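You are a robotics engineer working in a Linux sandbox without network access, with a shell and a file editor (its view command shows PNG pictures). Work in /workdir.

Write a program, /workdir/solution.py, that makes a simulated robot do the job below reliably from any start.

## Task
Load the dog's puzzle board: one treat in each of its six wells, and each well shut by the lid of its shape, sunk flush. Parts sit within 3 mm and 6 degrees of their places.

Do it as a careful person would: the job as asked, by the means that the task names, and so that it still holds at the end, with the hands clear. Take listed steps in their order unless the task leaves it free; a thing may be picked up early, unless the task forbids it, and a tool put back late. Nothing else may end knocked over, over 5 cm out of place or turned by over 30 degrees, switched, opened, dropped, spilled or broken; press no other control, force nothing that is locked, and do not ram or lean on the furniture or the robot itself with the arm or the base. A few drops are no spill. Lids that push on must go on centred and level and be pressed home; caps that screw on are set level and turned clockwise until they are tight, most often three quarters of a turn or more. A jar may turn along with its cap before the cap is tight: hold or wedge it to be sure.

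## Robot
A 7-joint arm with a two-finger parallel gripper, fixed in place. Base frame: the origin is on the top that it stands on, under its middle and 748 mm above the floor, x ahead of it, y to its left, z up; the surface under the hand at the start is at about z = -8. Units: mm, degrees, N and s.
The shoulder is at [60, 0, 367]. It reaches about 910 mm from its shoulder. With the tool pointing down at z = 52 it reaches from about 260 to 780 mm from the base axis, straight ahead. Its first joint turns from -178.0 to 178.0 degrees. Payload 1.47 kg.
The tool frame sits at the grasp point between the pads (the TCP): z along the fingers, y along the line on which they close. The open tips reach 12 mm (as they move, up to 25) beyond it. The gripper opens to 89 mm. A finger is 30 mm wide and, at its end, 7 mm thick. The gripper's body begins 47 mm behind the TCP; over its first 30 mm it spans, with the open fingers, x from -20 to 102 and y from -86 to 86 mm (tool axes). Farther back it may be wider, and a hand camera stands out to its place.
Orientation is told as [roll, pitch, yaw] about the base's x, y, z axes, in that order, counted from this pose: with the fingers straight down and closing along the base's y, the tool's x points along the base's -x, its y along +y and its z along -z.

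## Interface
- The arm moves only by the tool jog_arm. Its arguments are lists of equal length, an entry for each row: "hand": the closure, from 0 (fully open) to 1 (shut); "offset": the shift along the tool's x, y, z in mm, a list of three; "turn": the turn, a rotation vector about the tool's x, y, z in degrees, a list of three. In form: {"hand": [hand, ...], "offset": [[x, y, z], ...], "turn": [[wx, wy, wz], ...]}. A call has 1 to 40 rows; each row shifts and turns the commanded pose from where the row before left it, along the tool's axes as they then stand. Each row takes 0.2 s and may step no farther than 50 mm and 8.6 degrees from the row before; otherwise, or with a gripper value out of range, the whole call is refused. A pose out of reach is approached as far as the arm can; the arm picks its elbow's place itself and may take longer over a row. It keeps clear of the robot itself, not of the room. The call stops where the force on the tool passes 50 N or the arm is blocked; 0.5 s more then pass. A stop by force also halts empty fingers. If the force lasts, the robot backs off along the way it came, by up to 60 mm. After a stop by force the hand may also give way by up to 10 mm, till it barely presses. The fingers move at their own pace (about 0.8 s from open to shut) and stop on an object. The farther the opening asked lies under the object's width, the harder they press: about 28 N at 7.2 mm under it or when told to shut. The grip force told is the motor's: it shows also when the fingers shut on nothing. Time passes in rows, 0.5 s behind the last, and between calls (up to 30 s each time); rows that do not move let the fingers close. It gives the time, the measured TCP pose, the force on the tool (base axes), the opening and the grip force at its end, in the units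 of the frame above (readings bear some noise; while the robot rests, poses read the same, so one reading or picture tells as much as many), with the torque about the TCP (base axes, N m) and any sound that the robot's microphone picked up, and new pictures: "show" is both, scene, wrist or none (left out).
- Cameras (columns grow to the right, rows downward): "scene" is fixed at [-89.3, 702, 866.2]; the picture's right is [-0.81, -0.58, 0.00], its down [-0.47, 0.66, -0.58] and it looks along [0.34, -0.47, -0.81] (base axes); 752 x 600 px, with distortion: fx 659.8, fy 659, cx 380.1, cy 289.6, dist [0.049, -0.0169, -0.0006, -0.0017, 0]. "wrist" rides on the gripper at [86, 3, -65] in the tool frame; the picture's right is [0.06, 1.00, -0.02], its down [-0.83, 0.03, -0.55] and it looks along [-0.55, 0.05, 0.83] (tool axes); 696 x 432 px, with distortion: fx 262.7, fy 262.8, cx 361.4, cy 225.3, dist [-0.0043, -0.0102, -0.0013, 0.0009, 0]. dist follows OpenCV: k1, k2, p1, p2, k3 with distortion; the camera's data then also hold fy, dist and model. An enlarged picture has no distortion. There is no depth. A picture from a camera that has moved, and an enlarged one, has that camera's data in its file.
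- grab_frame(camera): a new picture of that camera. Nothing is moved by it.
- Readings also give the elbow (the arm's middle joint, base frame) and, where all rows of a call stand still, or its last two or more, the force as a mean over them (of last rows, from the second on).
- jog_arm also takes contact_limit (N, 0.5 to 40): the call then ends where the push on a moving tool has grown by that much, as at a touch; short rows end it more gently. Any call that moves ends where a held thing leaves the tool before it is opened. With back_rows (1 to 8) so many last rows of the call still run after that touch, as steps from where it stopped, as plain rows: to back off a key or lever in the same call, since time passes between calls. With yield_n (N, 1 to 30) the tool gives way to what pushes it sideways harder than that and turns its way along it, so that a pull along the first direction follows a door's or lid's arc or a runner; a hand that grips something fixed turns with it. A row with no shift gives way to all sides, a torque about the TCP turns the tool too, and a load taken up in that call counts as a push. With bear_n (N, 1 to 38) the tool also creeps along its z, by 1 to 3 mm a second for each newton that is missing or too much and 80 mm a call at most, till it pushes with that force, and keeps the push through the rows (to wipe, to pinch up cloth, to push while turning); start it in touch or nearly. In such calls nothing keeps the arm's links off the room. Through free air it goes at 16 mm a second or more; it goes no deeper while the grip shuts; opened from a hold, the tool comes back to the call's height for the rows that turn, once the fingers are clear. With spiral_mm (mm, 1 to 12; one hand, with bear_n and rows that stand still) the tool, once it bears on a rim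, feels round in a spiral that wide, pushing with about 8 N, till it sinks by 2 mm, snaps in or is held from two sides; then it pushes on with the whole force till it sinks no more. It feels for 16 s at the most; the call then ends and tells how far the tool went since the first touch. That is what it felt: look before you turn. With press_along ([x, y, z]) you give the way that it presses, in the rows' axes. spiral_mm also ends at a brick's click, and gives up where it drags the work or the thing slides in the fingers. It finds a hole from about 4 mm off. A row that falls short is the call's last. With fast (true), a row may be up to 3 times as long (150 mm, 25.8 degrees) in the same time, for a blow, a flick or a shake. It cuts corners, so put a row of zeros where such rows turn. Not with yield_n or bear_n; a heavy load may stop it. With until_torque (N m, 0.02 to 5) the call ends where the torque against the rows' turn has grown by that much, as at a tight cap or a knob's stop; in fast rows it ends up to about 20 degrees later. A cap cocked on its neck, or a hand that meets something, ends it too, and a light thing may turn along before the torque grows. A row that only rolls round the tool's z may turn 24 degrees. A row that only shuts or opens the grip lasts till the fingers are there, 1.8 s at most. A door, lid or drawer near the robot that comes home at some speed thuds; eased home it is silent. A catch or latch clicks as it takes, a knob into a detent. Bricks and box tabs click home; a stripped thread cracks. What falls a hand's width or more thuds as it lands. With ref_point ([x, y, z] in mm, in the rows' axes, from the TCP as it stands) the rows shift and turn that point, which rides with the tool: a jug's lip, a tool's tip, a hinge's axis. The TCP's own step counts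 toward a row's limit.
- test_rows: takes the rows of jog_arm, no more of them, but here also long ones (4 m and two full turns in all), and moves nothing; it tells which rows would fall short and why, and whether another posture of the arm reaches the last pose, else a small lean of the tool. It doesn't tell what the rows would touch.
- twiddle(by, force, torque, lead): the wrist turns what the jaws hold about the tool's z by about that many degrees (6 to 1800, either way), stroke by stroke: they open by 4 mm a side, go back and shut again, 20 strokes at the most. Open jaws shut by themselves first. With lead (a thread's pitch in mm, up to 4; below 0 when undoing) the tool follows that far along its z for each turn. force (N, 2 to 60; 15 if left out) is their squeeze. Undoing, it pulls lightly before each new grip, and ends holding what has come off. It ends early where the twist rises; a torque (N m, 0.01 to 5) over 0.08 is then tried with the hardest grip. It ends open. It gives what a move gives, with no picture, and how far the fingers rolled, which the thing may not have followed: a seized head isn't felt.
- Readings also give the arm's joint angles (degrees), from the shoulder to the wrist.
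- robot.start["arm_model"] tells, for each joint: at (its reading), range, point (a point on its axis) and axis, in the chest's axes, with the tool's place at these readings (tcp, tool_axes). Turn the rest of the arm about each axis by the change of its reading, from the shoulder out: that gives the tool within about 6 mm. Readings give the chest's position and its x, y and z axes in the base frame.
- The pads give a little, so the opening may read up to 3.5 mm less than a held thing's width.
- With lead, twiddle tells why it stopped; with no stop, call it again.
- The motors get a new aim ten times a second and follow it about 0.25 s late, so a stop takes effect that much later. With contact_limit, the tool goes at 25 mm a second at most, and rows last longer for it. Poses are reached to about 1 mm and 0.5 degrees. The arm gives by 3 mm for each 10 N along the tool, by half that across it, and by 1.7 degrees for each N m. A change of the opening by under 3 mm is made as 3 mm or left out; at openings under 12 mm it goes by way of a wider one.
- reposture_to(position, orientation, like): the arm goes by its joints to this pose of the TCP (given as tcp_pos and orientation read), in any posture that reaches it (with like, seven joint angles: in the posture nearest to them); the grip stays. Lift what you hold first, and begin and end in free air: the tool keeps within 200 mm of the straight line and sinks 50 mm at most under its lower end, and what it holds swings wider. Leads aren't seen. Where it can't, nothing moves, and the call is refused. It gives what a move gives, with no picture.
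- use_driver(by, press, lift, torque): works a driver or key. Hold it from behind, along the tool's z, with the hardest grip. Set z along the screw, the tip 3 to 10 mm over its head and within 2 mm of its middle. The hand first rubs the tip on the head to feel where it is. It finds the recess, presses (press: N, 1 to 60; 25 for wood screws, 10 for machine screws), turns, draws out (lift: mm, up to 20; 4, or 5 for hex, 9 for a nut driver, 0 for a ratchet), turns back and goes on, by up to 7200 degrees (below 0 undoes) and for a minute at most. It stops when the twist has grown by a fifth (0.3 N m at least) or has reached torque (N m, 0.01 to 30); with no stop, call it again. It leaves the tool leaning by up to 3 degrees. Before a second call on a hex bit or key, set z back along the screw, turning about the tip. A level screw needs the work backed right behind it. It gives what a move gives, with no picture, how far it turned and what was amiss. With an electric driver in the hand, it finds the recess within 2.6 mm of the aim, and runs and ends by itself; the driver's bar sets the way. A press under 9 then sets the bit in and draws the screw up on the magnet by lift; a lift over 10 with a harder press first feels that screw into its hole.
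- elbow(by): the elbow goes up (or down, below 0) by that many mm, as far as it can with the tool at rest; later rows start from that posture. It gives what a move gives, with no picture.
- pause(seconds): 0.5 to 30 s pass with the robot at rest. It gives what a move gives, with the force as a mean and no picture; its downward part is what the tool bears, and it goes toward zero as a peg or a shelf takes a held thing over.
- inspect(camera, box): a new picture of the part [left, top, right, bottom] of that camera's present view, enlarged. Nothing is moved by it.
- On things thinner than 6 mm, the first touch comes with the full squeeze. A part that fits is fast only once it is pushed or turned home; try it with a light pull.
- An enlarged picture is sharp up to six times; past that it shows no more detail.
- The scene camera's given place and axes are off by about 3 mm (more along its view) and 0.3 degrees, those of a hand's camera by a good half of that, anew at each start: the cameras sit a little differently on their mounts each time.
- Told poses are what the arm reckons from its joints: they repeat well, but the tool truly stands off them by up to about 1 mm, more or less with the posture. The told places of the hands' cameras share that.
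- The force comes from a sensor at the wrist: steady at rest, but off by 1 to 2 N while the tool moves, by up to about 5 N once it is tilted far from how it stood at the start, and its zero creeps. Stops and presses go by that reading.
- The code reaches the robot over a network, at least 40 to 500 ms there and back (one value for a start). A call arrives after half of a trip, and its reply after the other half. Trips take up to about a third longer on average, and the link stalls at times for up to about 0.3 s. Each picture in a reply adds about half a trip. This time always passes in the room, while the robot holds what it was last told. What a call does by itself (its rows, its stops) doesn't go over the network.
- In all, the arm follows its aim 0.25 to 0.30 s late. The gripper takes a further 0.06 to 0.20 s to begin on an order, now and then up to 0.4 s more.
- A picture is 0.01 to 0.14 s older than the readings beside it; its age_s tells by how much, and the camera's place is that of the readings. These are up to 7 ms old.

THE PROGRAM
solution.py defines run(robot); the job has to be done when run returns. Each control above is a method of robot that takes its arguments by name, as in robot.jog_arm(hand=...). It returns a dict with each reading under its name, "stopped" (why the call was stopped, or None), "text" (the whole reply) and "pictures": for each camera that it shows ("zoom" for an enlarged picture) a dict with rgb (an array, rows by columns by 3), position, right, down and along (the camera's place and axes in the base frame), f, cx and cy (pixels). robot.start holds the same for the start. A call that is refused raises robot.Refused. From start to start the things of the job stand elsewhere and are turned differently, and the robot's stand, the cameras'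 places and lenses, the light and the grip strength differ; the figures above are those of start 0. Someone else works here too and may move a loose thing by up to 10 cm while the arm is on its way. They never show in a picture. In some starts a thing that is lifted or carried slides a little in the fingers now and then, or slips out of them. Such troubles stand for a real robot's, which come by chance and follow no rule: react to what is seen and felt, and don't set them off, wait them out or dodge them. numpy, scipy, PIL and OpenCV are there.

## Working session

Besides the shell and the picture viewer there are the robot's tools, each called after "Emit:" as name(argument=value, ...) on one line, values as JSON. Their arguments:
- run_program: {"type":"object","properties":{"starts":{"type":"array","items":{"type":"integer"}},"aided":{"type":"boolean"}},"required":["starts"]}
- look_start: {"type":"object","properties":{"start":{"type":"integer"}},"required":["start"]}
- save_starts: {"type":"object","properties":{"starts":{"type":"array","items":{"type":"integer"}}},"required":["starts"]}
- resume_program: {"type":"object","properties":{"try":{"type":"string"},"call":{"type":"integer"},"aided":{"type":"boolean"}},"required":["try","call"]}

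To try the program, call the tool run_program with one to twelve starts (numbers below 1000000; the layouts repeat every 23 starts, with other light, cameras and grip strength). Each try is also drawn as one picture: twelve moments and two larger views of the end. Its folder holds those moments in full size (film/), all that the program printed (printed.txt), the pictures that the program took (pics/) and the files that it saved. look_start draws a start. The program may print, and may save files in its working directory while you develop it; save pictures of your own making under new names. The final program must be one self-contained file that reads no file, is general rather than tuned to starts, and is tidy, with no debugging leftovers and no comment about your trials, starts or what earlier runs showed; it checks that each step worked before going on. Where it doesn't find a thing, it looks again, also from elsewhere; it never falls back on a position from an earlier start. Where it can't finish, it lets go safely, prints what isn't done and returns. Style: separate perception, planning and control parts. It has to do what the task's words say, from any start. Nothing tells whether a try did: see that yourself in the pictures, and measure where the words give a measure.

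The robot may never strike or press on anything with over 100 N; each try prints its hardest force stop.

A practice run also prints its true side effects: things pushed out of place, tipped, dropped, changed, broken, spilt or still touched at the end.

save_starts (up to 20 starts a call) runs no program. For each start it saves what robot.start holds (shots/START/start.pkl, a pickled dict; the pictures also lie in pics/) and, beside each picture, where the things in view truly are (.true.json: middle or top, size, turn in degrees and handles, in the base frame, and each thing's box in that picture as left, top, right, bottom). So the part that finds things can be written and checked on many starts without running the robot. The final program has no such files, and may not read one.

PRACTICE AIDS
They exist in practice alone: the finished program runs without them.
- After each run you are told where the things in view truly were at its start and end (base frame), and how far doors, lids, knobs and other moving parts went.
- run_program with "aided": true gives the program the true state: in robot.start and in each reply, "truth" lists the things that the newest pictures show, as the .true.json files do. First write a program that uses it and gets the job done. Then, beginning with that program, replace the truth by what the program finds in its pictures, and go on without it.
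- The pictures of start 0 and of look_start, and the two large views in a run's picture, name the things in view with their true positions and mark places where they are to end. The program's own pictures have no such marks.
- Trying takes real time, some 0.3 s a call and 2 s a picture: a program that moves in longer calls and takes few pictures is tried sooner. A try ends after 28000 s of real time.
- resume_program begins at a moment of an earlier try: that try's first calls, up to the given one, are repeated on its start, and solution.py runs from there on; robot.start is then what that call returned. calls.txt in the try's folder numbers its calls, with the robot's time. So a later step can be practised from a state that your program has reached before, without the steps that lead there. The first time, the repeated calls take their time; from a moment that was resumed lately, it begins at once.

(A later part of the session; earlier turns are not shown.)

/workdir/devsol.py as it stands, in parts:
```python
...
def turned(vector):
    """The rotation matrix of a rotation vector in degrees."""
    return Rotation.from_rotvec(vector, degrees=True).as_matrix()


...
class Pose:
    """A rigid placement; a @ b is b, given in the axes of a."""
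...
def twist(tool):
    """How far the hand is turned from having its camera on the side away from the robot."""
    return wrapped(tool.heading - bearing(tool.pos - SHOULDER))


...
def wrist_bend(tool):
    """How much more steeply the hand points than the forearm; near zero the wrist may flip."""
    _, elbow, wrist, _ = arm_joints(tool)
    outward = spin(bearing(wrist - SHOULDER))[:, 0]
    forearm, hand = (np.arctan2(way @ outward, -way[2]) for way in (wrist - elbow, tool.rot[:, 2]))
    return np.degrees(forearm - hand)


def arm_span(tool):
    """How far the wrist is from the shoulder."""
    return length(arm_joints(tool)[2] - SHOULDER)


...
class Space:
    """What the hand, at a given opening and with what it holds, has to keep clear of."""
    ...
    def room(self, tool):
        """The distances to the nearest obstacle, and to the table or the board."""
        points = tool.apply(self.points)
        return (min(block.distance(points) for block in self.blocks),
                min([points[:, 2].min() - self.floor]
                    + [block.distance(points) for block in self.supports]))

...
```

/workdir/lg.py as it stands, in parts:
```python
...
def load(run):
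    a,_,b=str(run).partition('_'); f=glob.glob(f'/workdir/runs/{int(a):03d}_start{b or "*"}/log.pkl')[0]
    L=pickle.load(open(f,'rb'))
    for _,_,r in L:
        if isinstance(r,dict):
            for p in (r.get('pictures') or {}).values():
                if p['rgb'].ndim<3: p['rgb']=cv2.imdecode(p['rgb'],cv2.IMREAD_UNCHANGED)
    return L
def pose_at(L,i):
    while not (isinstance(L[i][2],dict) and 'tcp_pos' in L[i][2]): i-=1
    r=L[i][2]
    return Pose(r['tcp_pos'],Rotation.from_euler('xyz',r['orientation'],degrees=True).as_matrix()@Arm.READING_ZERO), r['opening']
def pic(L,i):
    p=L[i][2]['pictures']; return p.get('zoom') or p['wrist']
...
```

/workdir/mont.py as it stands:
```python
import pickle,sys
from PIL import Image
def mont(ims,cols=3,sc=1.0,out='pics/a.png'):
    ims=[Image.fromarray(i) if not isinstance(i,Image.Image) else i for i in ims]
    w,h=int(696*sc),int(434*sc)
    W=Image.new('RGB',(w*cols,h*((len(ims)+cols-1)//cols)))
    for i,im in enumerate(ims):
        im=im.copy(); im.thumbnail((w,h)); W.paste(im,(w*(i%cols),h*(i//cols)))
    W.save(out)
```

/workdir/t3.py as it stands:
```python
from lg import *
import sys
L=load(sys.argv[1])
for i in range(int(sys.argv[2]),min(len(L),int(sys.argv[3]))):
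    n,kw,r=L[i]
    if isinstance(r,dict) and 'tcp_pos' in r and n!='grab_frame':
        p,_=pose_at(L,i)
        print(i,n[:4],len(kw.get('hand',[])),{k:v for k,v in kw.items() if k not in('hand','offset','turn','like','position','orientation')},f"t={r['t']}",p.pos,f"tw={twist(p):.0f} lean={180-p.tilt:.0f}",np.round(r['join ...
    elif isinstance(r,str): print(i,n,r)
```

View /workdir/pics/a.png

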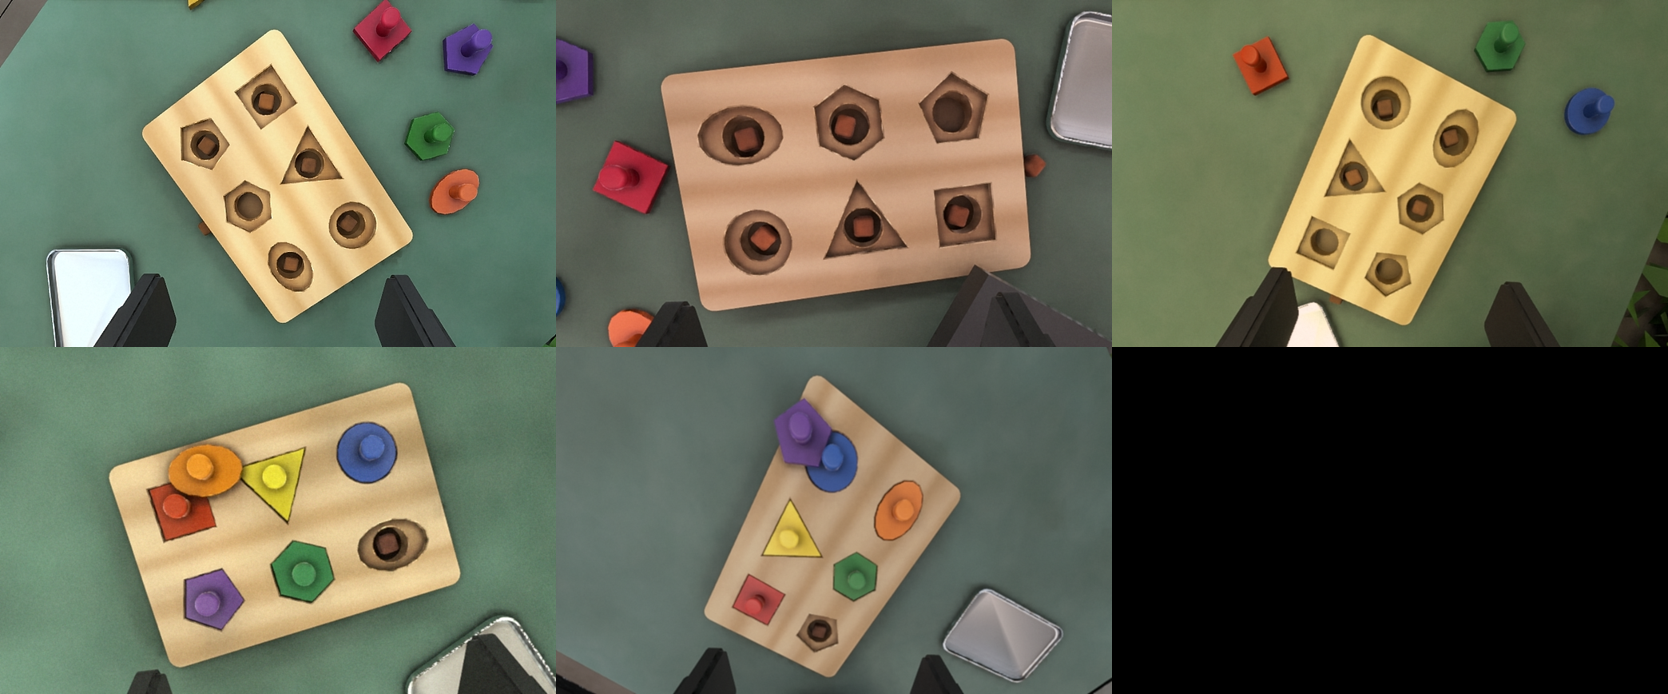

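```bash
cd /workdir && python3 t3.py 16_52 50 64; grep -l "blocked" runs/*/notes.txt; cat > t8.py <<'E'
from lg import *
L=load('16_52'); p,_=pose_at(L,59); kw=L[60][1]
for o,t in zip(kw['offset'],kw['turn']):
    p=p@Pose(o,turned(t)); print(p.pos.round(),f"tw {twist(p):.0f} lean {180-p.tilt:.0f} span {arm_span(p):.0f} bend {wrist_bend(p):.0f}",np.round(Space(None,[],[],30).room(p)))
L2=load('16_24'); mont([pic(L2,191)['rgb'],pic(L,8)['rgb']],2,0.9)
print(L[60][2]['text'])
E
python3 t8.py; head -12 runs/016_start52/notes.txt | cut -c1-160
```

```text
50 jog_ 2 {} t=96.8 [ 431.4 -196.8   84.2] tw=13 lean=0 [-29  20   1 139  -3  21 -10] [191 -72 624] 19.2 [0.5, -0.2, -0.1] 
51 jog_ 17 {'contact_limit': 3.0} t=100.8 [ 431.4 -197.    63.9] tw=13 lean=0 [-30  24   2 139  -2  17 -11] [204 -82 614] 19.2 [-0.1, -0.3, -0.3] 
52 jog_ 1 {} t=101.8 [ 431.5 -197.1   63.9] tw=13 lean=0 [-30  24   2 139  -2  17 -11] [204 -82 614] 25.3 [0.0, -0.2, -0.2] 
53 jog_ 3 {} t=103.0 [ 392.9 -185.   114.5] tw=14 lean=1 [-31  10   2 148  -2  23 -12] [147 -49 647] 25.3 [0.2, -0.3, -0.3] 
55 jog_ 18 {} t=108.4 [341.6 169.5 128.2] tw=68 lean=24 [ -20    0   44  158   56   28 -127] [108  20 659] 88.8 [-0.2, 0.5, 0.2] 
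57 jog_ 4 {} t=110.3 [313.8 106.9 128. ] tw=85 lean=24 [ -25   -7   37  163   52   37 -142] [ 77  26 662] 88.8 [0.1, -0.1, -0.3] 
60 jog_ 17 {} t=113.5 [307.7 121.3 113.4] tw=48 lean=17 [ -18   -8   50  168   76   18 -116] [ 64  41 662] 29.6 [-0.3, 0.3, 0.3] STOP
61 jog_ 1 {} t=114.3 [307.8 121.4 125. ] tw=48 lean=17 [ -18  -14   49  169   73   23 -112] [ 36  50 659] 29.6 [-0.2, 0.3, -0.2] 
62 jog_ 13 {} t=117.5 [483.1 206.7 429.9] tw=0 lean=28 [-26 -32  44 130  34  49 -25] [-32  87 635] 29.6 [-0.2, 0.6, 0.1] 
63 repo 0 {} t=119.3 [483.4 206.8 429.3] tw=0 lean=28 [ 27 -22  -1 132   0  42   0] [  7 -26 659] 29.6 [-0.4, 0.4, 0.1] 
runs/016_start52/notes.txt
[314. 107. 128.] tw 85 lean 24 span 208 bend 38 [120.  60.]
[313. 110. 125.] tw 78 lean 22 span 194 bend 32 [116.  57.]
[312. 113. 122.] tw 70 lean 21 span 182 bend 26 [109.  54.]
[311. 117. 118.] tw 62 lean 19 span 172 bend 21 [96. 51.]
[309. 120. 115.] tw 54 lean 18 span 165 bend 16 [86. 48.]
[308. 123. 112.] tw 46 lean 16 span 161 bend 13 [80. 45.]
[307. 126. 109.] tw 38 lean 15 span 159 bend 10 [79. 42.]
[306. 130. 106.] tw 30 lean 13 span 159 bend 9 [83. 39.]
[304. 133. 103.] tw 22 lean 12 span 162 bend 9 [91. 36.]
[303. 136.  99.] tw 14 lean 10 span 166 bend 10 [102.  33.]
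[301. 139.  96.] tw 6 lean 8 span 172 bend 11 [105.  30.]
[300. 142.  93.] tw -2 lean 7 span 178 bend 13 [104.  27.]
[298. 145.  90.] tw -10 lean 5 span 186 bend 15 [102.  25.]
[297. 148.  87.] tw -18 lean 4 span 193 bend 17 [102.  22.]
[295. 152.  83.] tw -25 lean 2 span 200 bend 19 [102.  19.]
[294. 155.  80.] tw -33 lean 0 span 207 bend 21 [103.  16.]
[294. 155.  80.] tw -33 lean 0 span 207 bend 21 [103.  16.]
t: 113.5
tcp_pos: [307.7, 121.3, 113.4]
orientation: [0.2, 16.6, -105.5]
ft_force: [-0.3, 0.3, 0.3]
torque: [-0.07, -0.02, 0.01]
opening: 29.6
finger_force: 0.0
joint angles: [-18.4, -8.4, 49.9, 168.3, 76.2, 17.9, -116.1]
elbow: [64.2, 41.0, 662.1]
joints allow a turn about the tool's z of: [30.0, -60.0]
chest position: [-0.1, -0.1, 367.1]
chest axes: [[1.0, 0.0, 0.0], [0.0, 1.0, 0.0], [0.0, 0.0, 1.0]]
stops so far: 1
stopped in row 8: the arm was blocked (arm near the robot's body); the commanded pose is now the measured one
[2 t=5] survey [438.4 -90.6  33. ] h=116.00 k=1.0700 score=1.03
[2 t=5] map L[(678,-61),(495,-330)] T[(272,242),(364,192),(325,217),(291,150),(241,162),(333,158)]
[4 t=9] survey [431.5 -91.2  33. ] h=116.00 k=1.0700 score=1.81
[4 t=9] map L[(479,-502),(674,-59),(492,-330),(628,-389),(773,-330)] T[(272,242),(364,192),(325,217),(291,150),(241,162),(333,158)]
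[6 t=13] survey [889.7 -26.1  33. ] h=128.00 k=0.9300 score=0.65
[6 t=13] map L[(670,-59),(483,-497),(487,-331),(626,-387),(771,-329),(342,-379)] T[(272,242),(364,192),(325,217),(291,150),(241,162),(333,158)]
[8 t=18] spot_board [431.5 -86.   33. ] h=116.00 k=1.1000 score=1.05
[9 t=18] find_board [432.5  -87.74  33.  ] h=115.77 k=1.0760 agreement=1.00 wells=[('rou', 0), ('ova', 0), ('tri', 0), ('hex', 0), ('squ', 0), ('pen', 0)]
[9 t=18] map L[(490,-330),(672,-58),(344,-380),(483,-497),(626,-387),(771,-329)] T[(269,253),(288,158),(236,171),(329,167),(364,192),(325,217)]
[20 t=45] calibrate [433.14 -85.25  38.8 ] h=115.66 k=1.0479 TRUE [433.0, -85.0] [-1.0, 38.0] 116.0 1.0419 agreement=1.00 mount=[-1.44  0.1   2.69 -0.12 -0.24  
[22 t=50] map L[(490,-330),(672,-58),(344,-380),(483,-497),(626,-387),(771,-329)] T[(367,195),(242,165),(292,153),(325,219),(333,161),(273,243)]
[23 t=50] recognise dog treat [273.94 243.92   2.48] h=41.7 tilt=0.2 ERR [ 0.95 -0.1   0.13] -0.3 truetilt 0 agreement=1.00 misfit=0.07 next=0
```

View /workdir/pics/a.png

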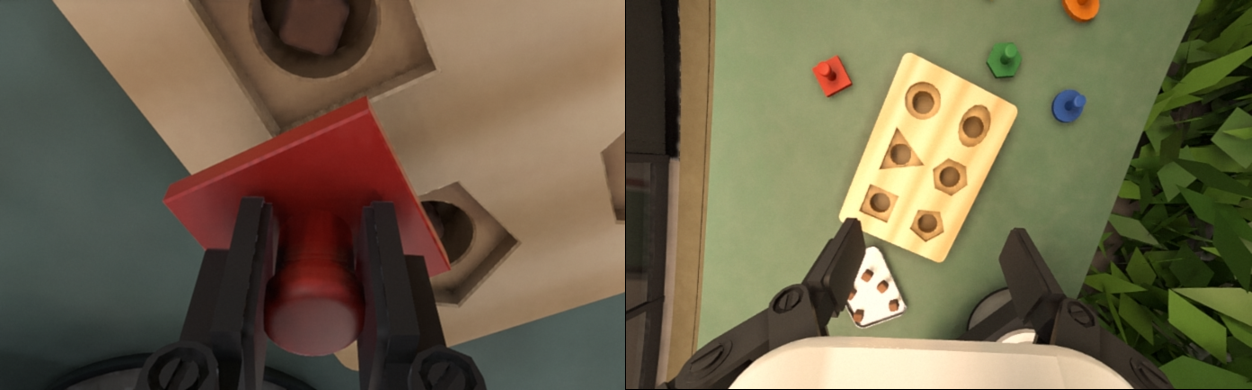

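```bash
cd /workdir && wc -l src/*.py && cat src/a_models.py
```

```text
  270 src/a_models.py
  641 src/b_perception.py
  330 src/c_planning.py
  130 src/d_control.py
  407 src/e_job.py
   60 src/z_dev.py
 1838 total
"""Load the dog's puzzle board: a treat into each well, then each well shut by its lid.

Units are mm, degrees and N; poses are in the robot's base frame unless said otherwise.
The parts of this file: models, perception, planning, control, and the job that joins them.
"""
import copy
import itertools
from dataclasses import dataclass, field, replace

import cv2
import numpy as np
from scipy import ndimage
from scipy.optimize import least_squares, linear_sum_assignment
from scipy.spatial.transform import Rotation


class Setback(Exception):
    """A step did not work out; the job looks again and tries anew."""


class Loss(Setback):
    """A treat or a lid is not where it should be; it may lie anywhere, also on the board."""


# ======================================================================================
# Models: poses, the puzzle's parts, the robot's hand and stand
# ======================================================================================

UP = np.array([0.0, 0.0, 1.0])


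def turned(vector):
    """The rotation matrix of a rotation vector in degrees."""
    return Rotation.from_rotvec(vector, degrees=True).as_matrix()


def turn_of(matrix):
    return Rotation.from_matrix(matrix).as_rotvec(degrees=True)


def spin(angle):
    return turned(UP * angle)


def wrapped(angle):
    return (angle + 180.0) % 360.0 - 180.0


def bearing(vector):
    return np.degrees(np.arctan2(vector[1], vector[0]))


def length(vectors):
    return np.linalg.norm(vectors, axis=-1)


def apart(a, b):
    """The level distance between two places."""
    return length(np.asarray(a)[..., :2] - np.asarray(b)[..., :2])


def polygon(half_x, half_y=None, z=0.0, sides=32, phase=0.0):
    """The corners of a regular polygon whose sides lie half_x and half_y from its middle."""
    angles = np.radians(phase + 360.0 * np.arange(sides) / sides)
    halves = np.array([half_x, half_y or half_x]) / np.cos(np.pi / sides)
    return np.c_[halves * np.c_[np.cos(angles), np.sin(angles)], np.full(sides, z)]


def box(xs, ys, zs):
    return np.array(list(itertools.product(xs, ys, zs)), float)


class Pose:
    """A rigid placement; a @ b is b, given in the axes of a."""

    def __init__(self, pos=(0.0, 0.0, 0.0), rot=None):
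        self.pos = np.array(pos, float)
        self.rot = np.eye(3) if rot is None else rot

    def __matmul__(self, other):
        return Pose(self.apply(other.pos), self.rot @ other.rot)

    def apply(self, points):
        return np.asarray(points) @ self.rot.T + self.pos

    def inverse(self):
        return Pose(-self.pos @ self.rot, self.rot.T)

    def raised(self, height):
        return Pose(self.pos + UP * height, self.rot)

    def nudged(self, change):
        """Shifted by change[:3] and turned about its own origin by change[3:]."""
        return Pose(self.pos + change[:3], turned(change[3:]) @ self.rot)

    def levelled(self):
        return Pose(self.pos, spin(self.heading))

    @property
    def heading(self):
        return bearing(self.rot[:, 0])

    @property
    def tilt(self):
        return np.degrees(np.arccos(np.clip(self.rot[2, 2], -1.0, 1.0)))


# The puzzle's parts are given at scale 1; their common scale is measured on the board.

@dataclass(frozen=True)
class Shape:
    name: str
    sides: int
    phase: float
    half_x: float
    half_y: float
    period: int  # the least turn after which the lid fits again

    def outline(self, grown=0.0, z=0.0):
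        return polygon(self.half_x + grown, self.half_y + grown, z, self.sides, self.phase)


SHAPES = (
    Shape("round", 32, 0.0, 28.9, 28.9, 15),
    Shape("triangular", 3, 90.0, 21.5, 21.5, 120),
    Shape("square", 4, 45.0, 26.0, 26.0, 90),
    Shape("oval", 16, 11.25, 35.0, 24.0, 180),
    Shape("hexagonal", 6, 90.0, 27.8, 27.8, 60),
    Shape("pentagonal", 5, 90.0, 25.9, 25.9, 72),
)
BOARD_HALF = (154.8, 104.8)
BOARD_HEIGHT = 38.0
WELL_PLACES = box((-95.0, 0.0, 95.0), (-47.5, 47.5), (0.0,))
WELL_PLAY = 0.72
POCKET_RADIUS = 17.5
CHAMFER = 1.0
LID_THICKNESS = 8.0
LID_HEIGHT = 33.6
KNOB_WIDTH = 21.6
KNOB_GRIP_HEIGHT = 28.0
TREAT_WIDTH = 18.6
TREAT_HEIGHT = 16.5


def lid_solid(shape, scale):
    """A lid as convex parts (plate, neck, head), with the origin under its knob."""
    head = KNOB_WIDTH / 2
    parts = (
        [shape.outline(z=1.3), shape.outline(z=LID_THICKNESS - 0.5)],
        [polygon(8.8, z=z, sides=16) for z in (LID_THICKNESS, 25.0)],
        [polygon(head - inset, z=LID_HEIGHT - below, sides=24)
         for inset, below in ((0.0, 7.5), (0.0, 2.0), (0.6, 0.6), (2.0, 0.0))],
    )
    return [np.vstack(rings) * scale for rings in parts]


def treat_solid(scale):
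    """A treat as one block with rounded edges, with the origin under its middle."""
    rounding = 3.1
    half = TREAT_WIDTH / 2 - rounding
    corners = box((-half, half), (-half, half), (rounding, TREAT_HEIGHT - rounding))
    ways = box((0, 1), (0, 1), (0, 1))[1:]
    outward = box((-1, 1), (-1, 1), (-1, 1))[:, None] * ways / length(ways)[:, None]
    return [(corners[:, None] + rounding * outward).reshape(-1, 3) * scale]


@dataclass(eq=False)
class Well:
    shape: Shape
    place: Pose  # on the board at scale 1
    filled: bool = False
    shut: bool = False


@dataclass
class Board:
    pose: Pose  # the middle of its top face
    scale: float
    wells: list = field(default_factory=list)

    @property
    def top(self):
        return self.pose.pos[2]

    @property
    def foot(self):
        return self.top - BOARD_HEIGHT * self.scale

    def mouth(self, well):
        return self.pose @ Pose(well.place.pos * self.scale, well.place.rot)

    def seat(self, well):
        """The pose of the well's lid when it is sunk flush."""
        return self.mouth(well).raised(-LID_THICKNESS * self.scale)

    def corners(self, depths=(0.0,), grown=0.0):
        x, y = np.add(BOARD_HALF, grown)
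        return self.pose.apply(box((-x, x), (-y, y), np.negative(depths)) * self.scale)

    def ground(self, point):
        """The height of the board or the table under a point."""
        return self.top if self.covers(point) else self.foot

    def covers(self, points, margin=0.0):
        local = self.pose.inverse().apply(points)[..., :2]
        return np.all(np.abs(local) < np.multiply(BOARD_HALF, self.scale) + margin, axis=-1)


@dataclass
class Thing:
    """A measured loose part; shape is None for a treat."""
    shape: Shape
    scale: float
    pose: Pose
    colour: np.ndarray
    sunk: bool = False  # a lid that lies in a well, which hides the sides of its plate

    @property
    def solid(self):
        if self.shape is None:
            return treat_solid(self.scale)
        hidden = LID_THICKNESS / 2 if self.sunk else 0.0
        return [part[part[:, 2] > hidden] for part in lid_solid(self.shape, self.scale)]

    @property
    def width(self):
        """Where the fingers take it."""
        return (KNOB_WIDTH if self.shape else TREAT_WIDTH) * self.scale

    @property
    def open_gap(self):
        return self.width + (14.0 if self.shape else 10.0)


FULL_GAP = 89.0
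FINGER_HALF_WIDTH = 15.0
SHOULDER = np.array([60.0, 0.0, 367.0])
UPPER_ARM, FOREARM, WRIST_OFFSET, TOOL_LENGTH = 297.7, 351.2, 76.0, 246.8
STAND_PLATE = ((-137.0, 142.0), (-132.0, 216.0), (68.0, 101.0))
STAND_POLE = (-98.0, 167.0)
FINGERS_DOWN = np.diag([1.0, -1.0, -1.0])


def tool_rot(heading, lean=0.0):
    """The tool with its camera side toward heading and its fingers leaning that way."""
    return spin(heading) @ turned([0.0, -lean, 0.0]) @ FINGERS_DOWN


def tip_reach(gap):
    """How far the finger tips stand beyond the TCP at this opening."""
    return float(np.interp(gap, [0.0, 20.0, 40.0, 65.0, 89.0], [24.0, 24.5, 23.5, 19.5, 12.0]))


def tip_height(tool, gap):
    """The height of the finger tips' lowest corner."""
    x, y = FINGER_HALF_WIDTH, gap / 2 + 7.0
    return tool.apply(box((-x, x), (-y, y), (tip_reach(gap),)))[:, 2].min()


def hand_boxes(gap):
    """The gripper as x, y and z ranges in tool axes; the last one is the camera."""
    tip, half = tip_reach(gap), gap / 2
    finger = (((0, 7), (-42, 0)), ((3, 13), (-50, -13)), ((3, 24), (-60, -39)),
              ((0, 44), (-85, -56)))
    boxes = [((-15.5, 15.5), side * np.add(ys, half), np.add(zs, tip))
             for side in (-1, 1) for ys, zs in finger]
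    return boxes + [((-23, 23), (-53, 53), (-80, -47)), ((-40, 40), (-53, 53), (-200, -80)),
                    ((-57, -25), (-18, 18), (-125, -74)), ((68, 108), (-22, 22), (-92, -47))]
```

```bash
cd /workdir && sed -n 1,420p src/b_perception.py
```

```text
# ======================================================================================
# Perception
# ======================================================================================

def camera_pose(picture):
    axes = np.array([picture["right"], picture["down"], picture["along"]]).T
    return Pose(picture["position"], Rotation.from_matrix(axes).as_matrix())


def colour_of(rgb):
    """Red over green and green over blue, much the same in light and in shade."""
    return -np.diff(rgb) / (rgb.mean(axis=-1, keepdims=True) + 10)


def slope(profiles, blur):
    """The rise from sample to sample along each profile."""
    return ndimage.gaussian_filter1d(profiles, blur, axis=1, order=1, mode="nearest")


class View:
    """An undistorted picture of the hand's camera, with the parts that the hand hides."""

    def __init__(self, picture, tool, gap, mount_error):
        self.f = picture["f"]
        self.centre = np.array([picture["cx"], picture["cy"]])
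        rgb = np.ascontiguousarray(picture["rgb"])
        self.clear = np.ones(rgb.shape[:2], bool)
        if picture.get("dist") is not None:
            lens = np.array([[self.f, 0, self.centre[0]],
                             [0, picture["fy"], self.centre[1]], [0, 0, 1]])
            distortion = np.array(picture["dist"], float)
            rgb = cv2.undistort(rgb, lens, distortion)
            self.clear = cv2.undistort(np.float32(self.clear), lens, distortion) > 0.99
        self.told = camera_pose(picture)
        self.correct(mount_error)
        self.rgb = np.float32(rgb)
        self.light = np.log(self.rgb.mean(axis=2) + 8)
        self.colour = colour_of(cv2.GaussianBlur(self.rgb, (0, 0), 0.8))
        for ranges in hand_boxes(gap)[:-1]:
            grown = [(min(span) - 1.5, max(span) + 1.5) for span in ranges]
            self.clear &= ~self.cover(tool.apply(box(*grown)))

    def correct(self, mount_error):
        self.camera = self.told @ Pose().nudged(mount_error)

    def in_axes_of(self, frame):
        view = copy.copy(self)
        view.camera = frame.inverse() @ self.camera
        return view

    def project(self, points):
        local = (points - self.camera.pos) @ self.camera.rot
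        return self.centre + self.f * local[..., :2] / np.maximum(local[..., 2:], 3.0)

    def on_plane(self, pixels, z):
        slopes = (pixels - self.centre) / self.f
        rays = np.insert(slopes, 2, 1.0, axis=-1) @ self.camera.rot.T
        return self.camera.pos + rays * (z - self.camera.pos[2]) / rays[..., 2:]

    def pixel_size(self, point):
        return (point - self.camera.pos) @ self.camera.rot[:, 2] / self.f

    def cover(self, points):
        """The pixels that the convex hull of these points covers."""
        mask = np.zeros(self.clear.shape, np.uint8)
        pixels = np.int32(np.clip(self.project(points), -30000, 30000).round())
        return cv2.fillConvexPoly(mask, cv2.convexHull(pixels), 1) > 0

    def sees(self, points):
        return sample(self.clear, self.project(points)) > 0.99


def sample(image, pixels):
    """An image's values at fractional pixels; zero outside it."""
    grid = np.float32(pixels if pixels.ndim == 3 else pixels.reshape(1, -1, 2))
    values = cv2.remap(np.float32(image), grid, None, cv2.INTER_LINEAR)
    return values.reshape(pixels.shape[:-1] + image.shape[2:])


def level_grid(middle, cells, step):
    offsets = np.arange(-cells, cells + 1) * step
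    xs, ys = np.meshgrid(offsets, offsets)
    return middle + np.dstack([xs, ys, np.zeros_like(xs)])


def depth_inside(mask):
    return cv2.distanceTransform(np.uint8(mask), cv2.DIST_L2, 5)


def commonest_green(colours):
    """The most frequent of those colours that the dull green table can have."""
    counts, *edges = np.histogram2d(*colours.T, bins=40, range=((-0.45, -0.01), (-0.25, 0.45)))
    peak = np.unravel_index(ndimage.gaussian_filter(counts, 1.5).argmax(), counts.shape)
    return np.array([edge[index:index + 2].mean() for edge, index in zip(edges, peak)])


class TopView:
    """A view redrawn as seen from straight above, on a level plane."""

    def __init__(self, view, z, step):
        self.step = step
        cells = int(1.4 * (view.camera.pos[2] - z) / step)
        self.points = level_grid([*view.camera.pos[:2], z], cells, step)
        self.pixels = view.project(self.points)
        self.seen = self.take(view.clear & ~view.cover(box(*STAND_PLATE))) > 0.99
        self.colour, self.light = self.take(view.colour), self.take(view.light)
        self.table_colour = commonest_green(self.colour[self.seen])
        self.table = self.seen & (length(self.colour - self.table_colour) < 0.12)

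    def take(self, image):
        return sample(image, self.pixels)

    def at(self, layer, points):
        return sample(layer, (points - self.points[0, 0])[..., :2] / self.step)


# ---- The board -----------------------------------------------------------------------

def board_template(heading, scale, step):
    """Weights that ask for wood on the board's top, and for none in its wells or around it."""
    local = level_grid(np.zeros(3), int(225 / step), step) @ spin(heading) / scale
    outside = (np.abs(local[..., :2]) - BOARD_HALF).max(axis=-1)
    to_well = length(local[:, :, None] - WELL_PLACES).min(axis=-1)
    top, wells, around = (outside < 0) & (to_well > 33), to_well < 20, abs(outside - 10) < 10
    return np.float32(top / top.sum() - 0.6 * wells / wells.sum() - 0.4 * around / around.sum())


def spot_board(view, z, scales):
    """The board's rough pose and how well it matches there (2 at best)."""
    top = TopView(view, z, 5.0)
    brightest = cv2.morphologyEx(top.light, cv2.MORPH_CLOSE, np.ones((17, 17)))
    redness, yellowness = top.colour[..., 0], top.colour[..., 1]
    wood = ((redness > -0.07) & (redness < 0.45) & (yellowness > -0.02) & (yellowness < 0.55)
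            & (top.light > brightest - 0.25) & (~top.table | (top.light > np.log(240))))
    evidence = np.float32(np.where(wood, 1, -1) * top.seen)
    best = (-np.inf, None)
    for heading, scale in itertools.product(range(0, 180, 4), scales):
        scores = cv2.filter2D(evidence, -1, board_template(heading, scale, top.step),
                              borderType=cv2.BORDER_CONSTANT)
        _, score, _, (column, row) = cv2.minMaxLoc(scores)
        if score > best[0]:
            best = (score, Board(Pose(top.points[row, column], spin(heading)), scale))
    return best


def along_sides(corners, count):
    """Points along a polygon's sides, and the outward normals there."""
    sides = np.roll(corners, -1, axis=0) - corners
    shares = np.linspace(0.0, 1.0, max(1, count // len(corners)) + 2)[1:-1] * 0.86 + 0.07
    points = corners[:, None] + shares[:, None] * sides[:, None]
    normals = np.cross(sides, UP) / length(sides)[:, None]
    return points.reshape(-1, 3), np.repeat(normals, len(shares), axis=0)


def rim_edges(shape, place):
    return along_sides(place.apply(shape.outline(WELL_PLAY, -CHAMFER)), 48)


def board_edges(board):
    """Points on the board's border and open rims, at scale 1, with normals toward the wood."""
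    x, y = BOARD_HALF
    border, outward = along_sides(box((-x, x), (-y, y), (-CHAMFER,))[[0, 2, 3, 1]], 120)
    edges = [(border, -outward)]
    edges += [rim_edges(well.shape, well.place) for well in board.wells if not well.shut]
    return [np.vstack(part) for part in zip(*edges)]


def edge_slopes(view, board, edges, offsets):
    """How fast the light rises per mm across each edge point, and which points are in sight."""
    points, normals = board.pose.apply(edges[0] * board.scale), edges[1] @ board.pose.rot.T
    lines = points[:, None] + offsets[:, None] * normals[:, None]
    sideways = np.cross(normals, UP)[:, None]
    light = np.mean([sample(view.light, view.project(lines + shift * sideways))
                     for shift in (-1.0, -0.5, 0.0, 0.5, 1.0)], axis=0)
    step = offsets[1] - offsets[0]
    slopes = slope(light, 2.0) / step
    in_sight = (view.sees(lines - sideways) & view.sees(lines + sideways)).all(axis=1)
    in_sight &= sample(view.cover(box(*STAND_PLATE)), view.project(points)) == 0
    return lines, slopes * in_sight[:, None], in_sight


def mark_edges(view, board, edges, roam, reach):
    """Where the edge points show: all slide together by up to roam, then each by up to reach."""
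    step = max(0.1, reach / 25)
    span = 1.5 * roam + reach
    offsets = np.arange(-span, span + step, step)
    lines, slopes, in_sight = edge_slopes(view, board, edges, offsets)
    rows = np.arange(len(lines))
    slides = level_grid(np.zeros(3), int(roam / 0.4), 0.4).reshape(-1, 3) @ edges[1].T
    support = np.clip(slopes, 0.0, 0.5)[rows, np.int32((slides + span) / step + 0.5)]
    slide = slides[support.sum(axis=1).argmax()]
    slopes = slopes * (np.abs(offsets - slide[:, None]) <= reach)
    found = slopes.max(axis=1) > 0.06 / max(1.0, reach / 3)
    return found, view.project(lines[rows, slopes.argmax(axis=1)][found]), in_sight.sum()


def fit_board(board, views, leeway, passes, mount_error=None):
    """Fit the board to its edges; leeway is that of x, y, z, heading and scale in percent.

    With mount_error, the error of the camera's mount is fitted too. Gives the board, that
    error, and the share of the edge points in sight that lie where they should.
    """
    edges = board_edges(board)
    values = np.zeros(5)
    if mount_error is not None:
        values, leeway = np.r_[values, mount_error], np.r_[leeway, 3, 3, 4, 0.3, 0.3, 0.3]

    def adjust(values):
        if mount_error is not None:
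            for view in views:
                view.correct(values[5:])
        return replace(board, pose=board.pose.nudged(np.r_[values[:3], 0, 0, values[3]]),
                       scale=board.scale * (1 + values[4] / 100))

    def misses(values):
        trial = adjust(values)
        gaps = []
        for view, (found, pixels, _) in zip(views, marks):
            shown = view.on_plane(pixels, trial.top - CHAMFER * trial.scale)
            local = trial.pose.inverse().apply(shown) / trial.scale
            gaps.append(((local - edges[0][found]) * edges[1][found]).sum(axis=1))
        return np.concatenate(gaps)

    for roam, reach in passes:
        marks = [mark_edges(view, adjust(values), edges, roam, reach) for view in views]
        values = robust_fit(misses, values, leeway, "soft_l1", 0.25)
    in_sight = max(30, sum(count for _, _, count in marks))
    return adjust(values), values[5:], np.sum(np.abs(misses(values)) < 0.8) / in_sight


def robust_fit(misses, start, leeway, loss, tolerance):
    """Least squares on the misses (mm), each value loosely held near zero by its leeway."""
    def residuals(values):
        return np.r_[misses(values), np.repeat(0.15 * values / leeway, 16)]
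    return least_squares(residuals, start, loss=loss, f_scale=tolerance, ftol=1e-4,
                         max_nfev=40).x


def name_wells(view, board):
    """Which shape each of the six wells has, and which way round."""
    def contrast(shape, place):
        _, slopes, in_sight = edge_slopes(view, board, rim_edges(shape, place),
                                          np.arange(-1.5, 1.6, 0.1))
        return np.clip(slopes.max(axis=1), 0.0, 0.25).sum() / max(1, in_sight.sum())

    matches = [[max(((contrast(shape, Pose(pos, spin(angle))), -angle)
                     for angle in (0, 90, 180, 270))) for shape in SHAPES] for pos in WELL_PLACES]
    scores, angles = np.moveaxis(matches, 2, 0)
    return [Well(SHAPES[j], Pose(WELL_PLACES[i], spin(-angles[i, j])))
            for i, j in zip(*linear_sum_assignment(-scores))]


def pocket_shows(view, board, well):
    """Whether the well's pocket is in sight and uncovered: darker within its rim than outside."""
    middles = level_grid(np.zeros(3), 3, 1.0).reshape(-1, 1, 3)
    rings = [board.seat(well).apply((middles + polygon(POCKET_RADIUS + offset)) * board.scale)
             for offset in (-2.0, 2.0)]
    inside, outside = (sample(view.light, view.project(ring)) for ring in rings)
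    return view.sees(rings[0]).all() and np.percentile(outside - inside, 25, axis=1).max() > 0.25


def holds_treat(view, board, well):
    """Whether the well's pocket shows a block with dark gaps beside it; None if unsure."""
    seat = board.seat(well)
    if not pocket_shows(view, board, well):
        note("pocket", well=well.shape.name, contrast=0.33, covered=True)  # DEV
        return None
    middles = level_grid(np.zeros(3), 9, 1.0).reshape(-1, 3)
    across_side = box((6.0, 10.5), range(-4, 5, 2), (0.0,)).reshape(2, -1, 3)
    squares = np.array([[across_side @ spin(heading + side) for side in range(0, 360, 90)]
                        for heading in range(0, 90, 15)])
    points = middles[:, None, None, None, None] + squares
    looks = cv2.GaussianBlur(view.light, (0, 0), 1.0) + 2 * view.colour[..., 0]
    pixels = view.project(seat.apply(points.reshape(len(middles), -1, 3) * board.scale))
    inside, outside = np.moveaxis(sample(looks, pixels).reshape(points.shape[:-1]), 3, 0)
    steps = (inside - outside) * (length(points[:, :, :, 1]) < POCKET_RADIUS - 1.0)
    contrast = np.median(steps.mean(axis=3), axis=2).max()
    note("pocket", well=well.shape.name, contrast=contrast)  # DEV
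    return None if 0.29 < contrast < 0.37 else bool(contrast > 0.33)


def is_closed(view, board, well):
    """Whether the well's pocket is covered by something that lies within the well's rim."""
    _, slopes, in_sight = edge_slopes(view, board, rim_edges(well.shape, well.place),
                                      np.arange(-2.5, 2.5, 0.1))
    rim_shown = np.sum(np.abs(slopes).max(axis=1) > 0.08) / max(20, in_sight.sum())
    note("closed", well=well.shape.name, agreement=rim_shown)  # DEV
    return rim_shown > 0.75 and not pocket_shows(view, board, well)


# ---- Loose things --------------------------------------------------------------------

@dataclass(eq=False)
class Spot:
    """A patch of colour that looks like a lid or a treat."""
    is_lid: bool
    pos: np.ndarray


def board_pixels(view, board, searched):
    """The pixels of the board and the lids in it; if it is searched, not those of strays on it."""
    whole = view.cover(board.corners((0.0, BOARD_HEIGHT), grown=6.0))
    if searched:
        pockets = [board.seat(well).apply(polygon(POCKET_RADIUS + 3.0)) for well in board.wells]
        mouths = [board.mouth(well).apply(well.shape.outline(2.5) * board.scale)
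                  for well in board.wells]
        rest = view.clear.copy()
        for outlines, spread in ((pockets, 0.45), (mouths, 0.15), ([board.corners()], 0.17)):
            zone = rest & np.any([view.cover(outline) for outline in outlines], axis=0)
            woody = zone & (length(view.colour - (0.2, 0.25)) < 0.35)
            if woody.any():
                wood = np.median(view.colour[woody], axis=0)
                whole[zone] = length(view.colour[zone] - wood) < spread
            rest &= ~zone
    for well in board.wells:
        if well.shut:
            lid = [well.shape.outline(4.0, LID_THICKNESS), polygon(15.0, z=LID_HEIGHT + 3)]
            whole |= view.cover(board.seat(well).apply(np.vstack(lid) * board.scale))
    return whole


def in_pocket(view, pixel, board):
    return any(apart(view.on_plane(pixel, seat.pos[2]), seat.pos) < 0.8 * POCKET_RADIUS
               for seat in map(board.seat, board.wells))


def blobs(top, mask, least, most):
    """The cells at the middles of a mask's blobs of a radius in this range, the widest first."""
    girth = cv2.GaussianBlur(depth_inside(mask) * top.step, (0, 0), 1.0)
    window = np.ones((2 * int(9 / top.step) + 1,) * 2)
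    peaks = np.argwhere((girth > least) & (girth < most) & (girth == cv2.dilate(girth, window)))
    return sorted(map(tuple, peaks), key=lambda cell: -girth[cell])


def find_spots(view, top, board, searched):
    """The lids (broad and vivid) and treats (small and brown) that a top view shows."""
    shown = top.seen & (top.light > np.log(24))
    if board is not None:
        shown &= top.take(board_pixels(view, board, searched)) < 0.5
    paleness = np.interp(top.light, np.log([200, 240]), [1.0, 0.65])
    vivid = (shown & (length(top.colour - top.table_colour) > 0.19 * paleness)
             & (length(top.colour) > 0.26 * paleness))
    vivid |= ndimage.binary_fill_holes(vivid) & ~top.table
    disc = cv2.getStructuringElement(cv2.MORPH_ELLIPSE, (2 * int(18 / top.step) + 1,) * 2)
    redness = np.ascontiguousarray(top.colour[..., 0])
    excess = cv2.morphologyEx(redness, cv2.MORPH_TOPHAT, disc)
    ruddy = shown & (redness > 0.1) & (excess > 0.05 + 0.3 * cv2.dilate(excess, disc))
    spots = []
    for is_lid, cells in ((True, blobs(top, vivid, 15.5, 40)), (False, blobs(top, ruddy, 4.5, 15))):
        for cell in cells:
            pos = top.points[cell]
            red, yellow = np.median(top.at(top.colour, pos + polygon(4.0)), axis=0)
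            likely = is_lid or (0.17 < red < 0.95 and -0.08 < yellow < 0.6)
            if searched and board.covers(view.on_plane(top.pixels[cell], board.top)):
                dark = top.light[cell] < top.at(top.light, pos + polygon(24.0)).max() - 0.35
                likely &= is_lid or (dark and not in_pocket(view, top.pixels[cell], board))
                pos = view.on_plane(top.pixels[cell], board.top + 10.0)
            if likely and all(apart(pos, spot.pos) > (44 if spot.is_lid else 15) for spot in spots):
                spots.append(Spot(is_lid, pos))
    return spots


class TableMap:
    """Where loose things and bare table were last seen."""

    STEP = 5.0

    def __init__(self):
        self.spots = []
        self.on_board = False  # whether something may have fallen onto the board
        self.cells = level_grid(np.zeros(3), 220, self.STEP)
        self.green = self.ground = np.zeros(self.cells.shape[:2], bool)

    def update(self, view, board):
        """Take in a wide view; gives the spots that it shows."""
        z = 12.0 + (0.0 if board is None else board.foot)
        height = view.camera.pos[2] - z
        top = TopView(view, z, height / 250)
        self.update_ground(top, board)

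        def in_sight(spot):
            around = spot.pos + polygon(22.0 if spot.is_lid else 10.0)
            return (apart(spot.pos, view.camera.pos) < 1.1 * height
                    and top.at(top.seen, around).min() > 0.5)

        fresh = [spot for spot in find_spots(view, top, board, self.on_board)
                 if in_sight(spot) and self.surrounds(spot) and apart(spot.pos, SHOULDER) < 920]
        self.spots = fresh + [
            old for old in self.spots if not in_sight(old) and not any(
                new.is_lid == old.is_lid and apart(new.pos, old.pos) < 20 for new in fresh)]
        return fresh

    def update_ground(self, top, board):
        """The ground is the largest connected stretch of green, together with the board."""
        self.green = np.where(top.at(top.seen, self.cells) > 0.99,
                              top.at(top.table, self.cells) > 0.3, self.green)
        ground = depth_inside(self.green) * self.STEP > 6.0
        if board is not None:
            ground |= board.covers(self.cells, margin=45.0)
        parts, _ = ndimage.label(ground)
        self.ground = parts == 1 + np.bincount(parts.ravel(), minlength=2)[1:].argmax()

    def surrounds(self, spot):
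        radii = range(40, 110 if spot.is_lid else 200, 8)
        rays = spot.pos + np.array([polygon(radius) for radius in radii]) - self.cells[0, 0]
        return sample(self.ground, rays[..., :2] / self.STEP).max(axis=0).mean() > 0.6

    def of_kind(self, is_lid):
        return [spot for spot in self.spots if spot.is_lid == is_lid]

    def is_table(self, place):
        return self.ground[apart(self.cells, place) < 200].mean() > 0.5

    def free_places(self, radius):
        free = depth_inside(self.green & self.ground) * self.STEP > radius
        return self.cells[::3, ::3][free[::3, ::3]]


def trace(view, inner, outer):
    """The outline (pixels) and colour of the thing that shows at inner, and not at outer."""
```

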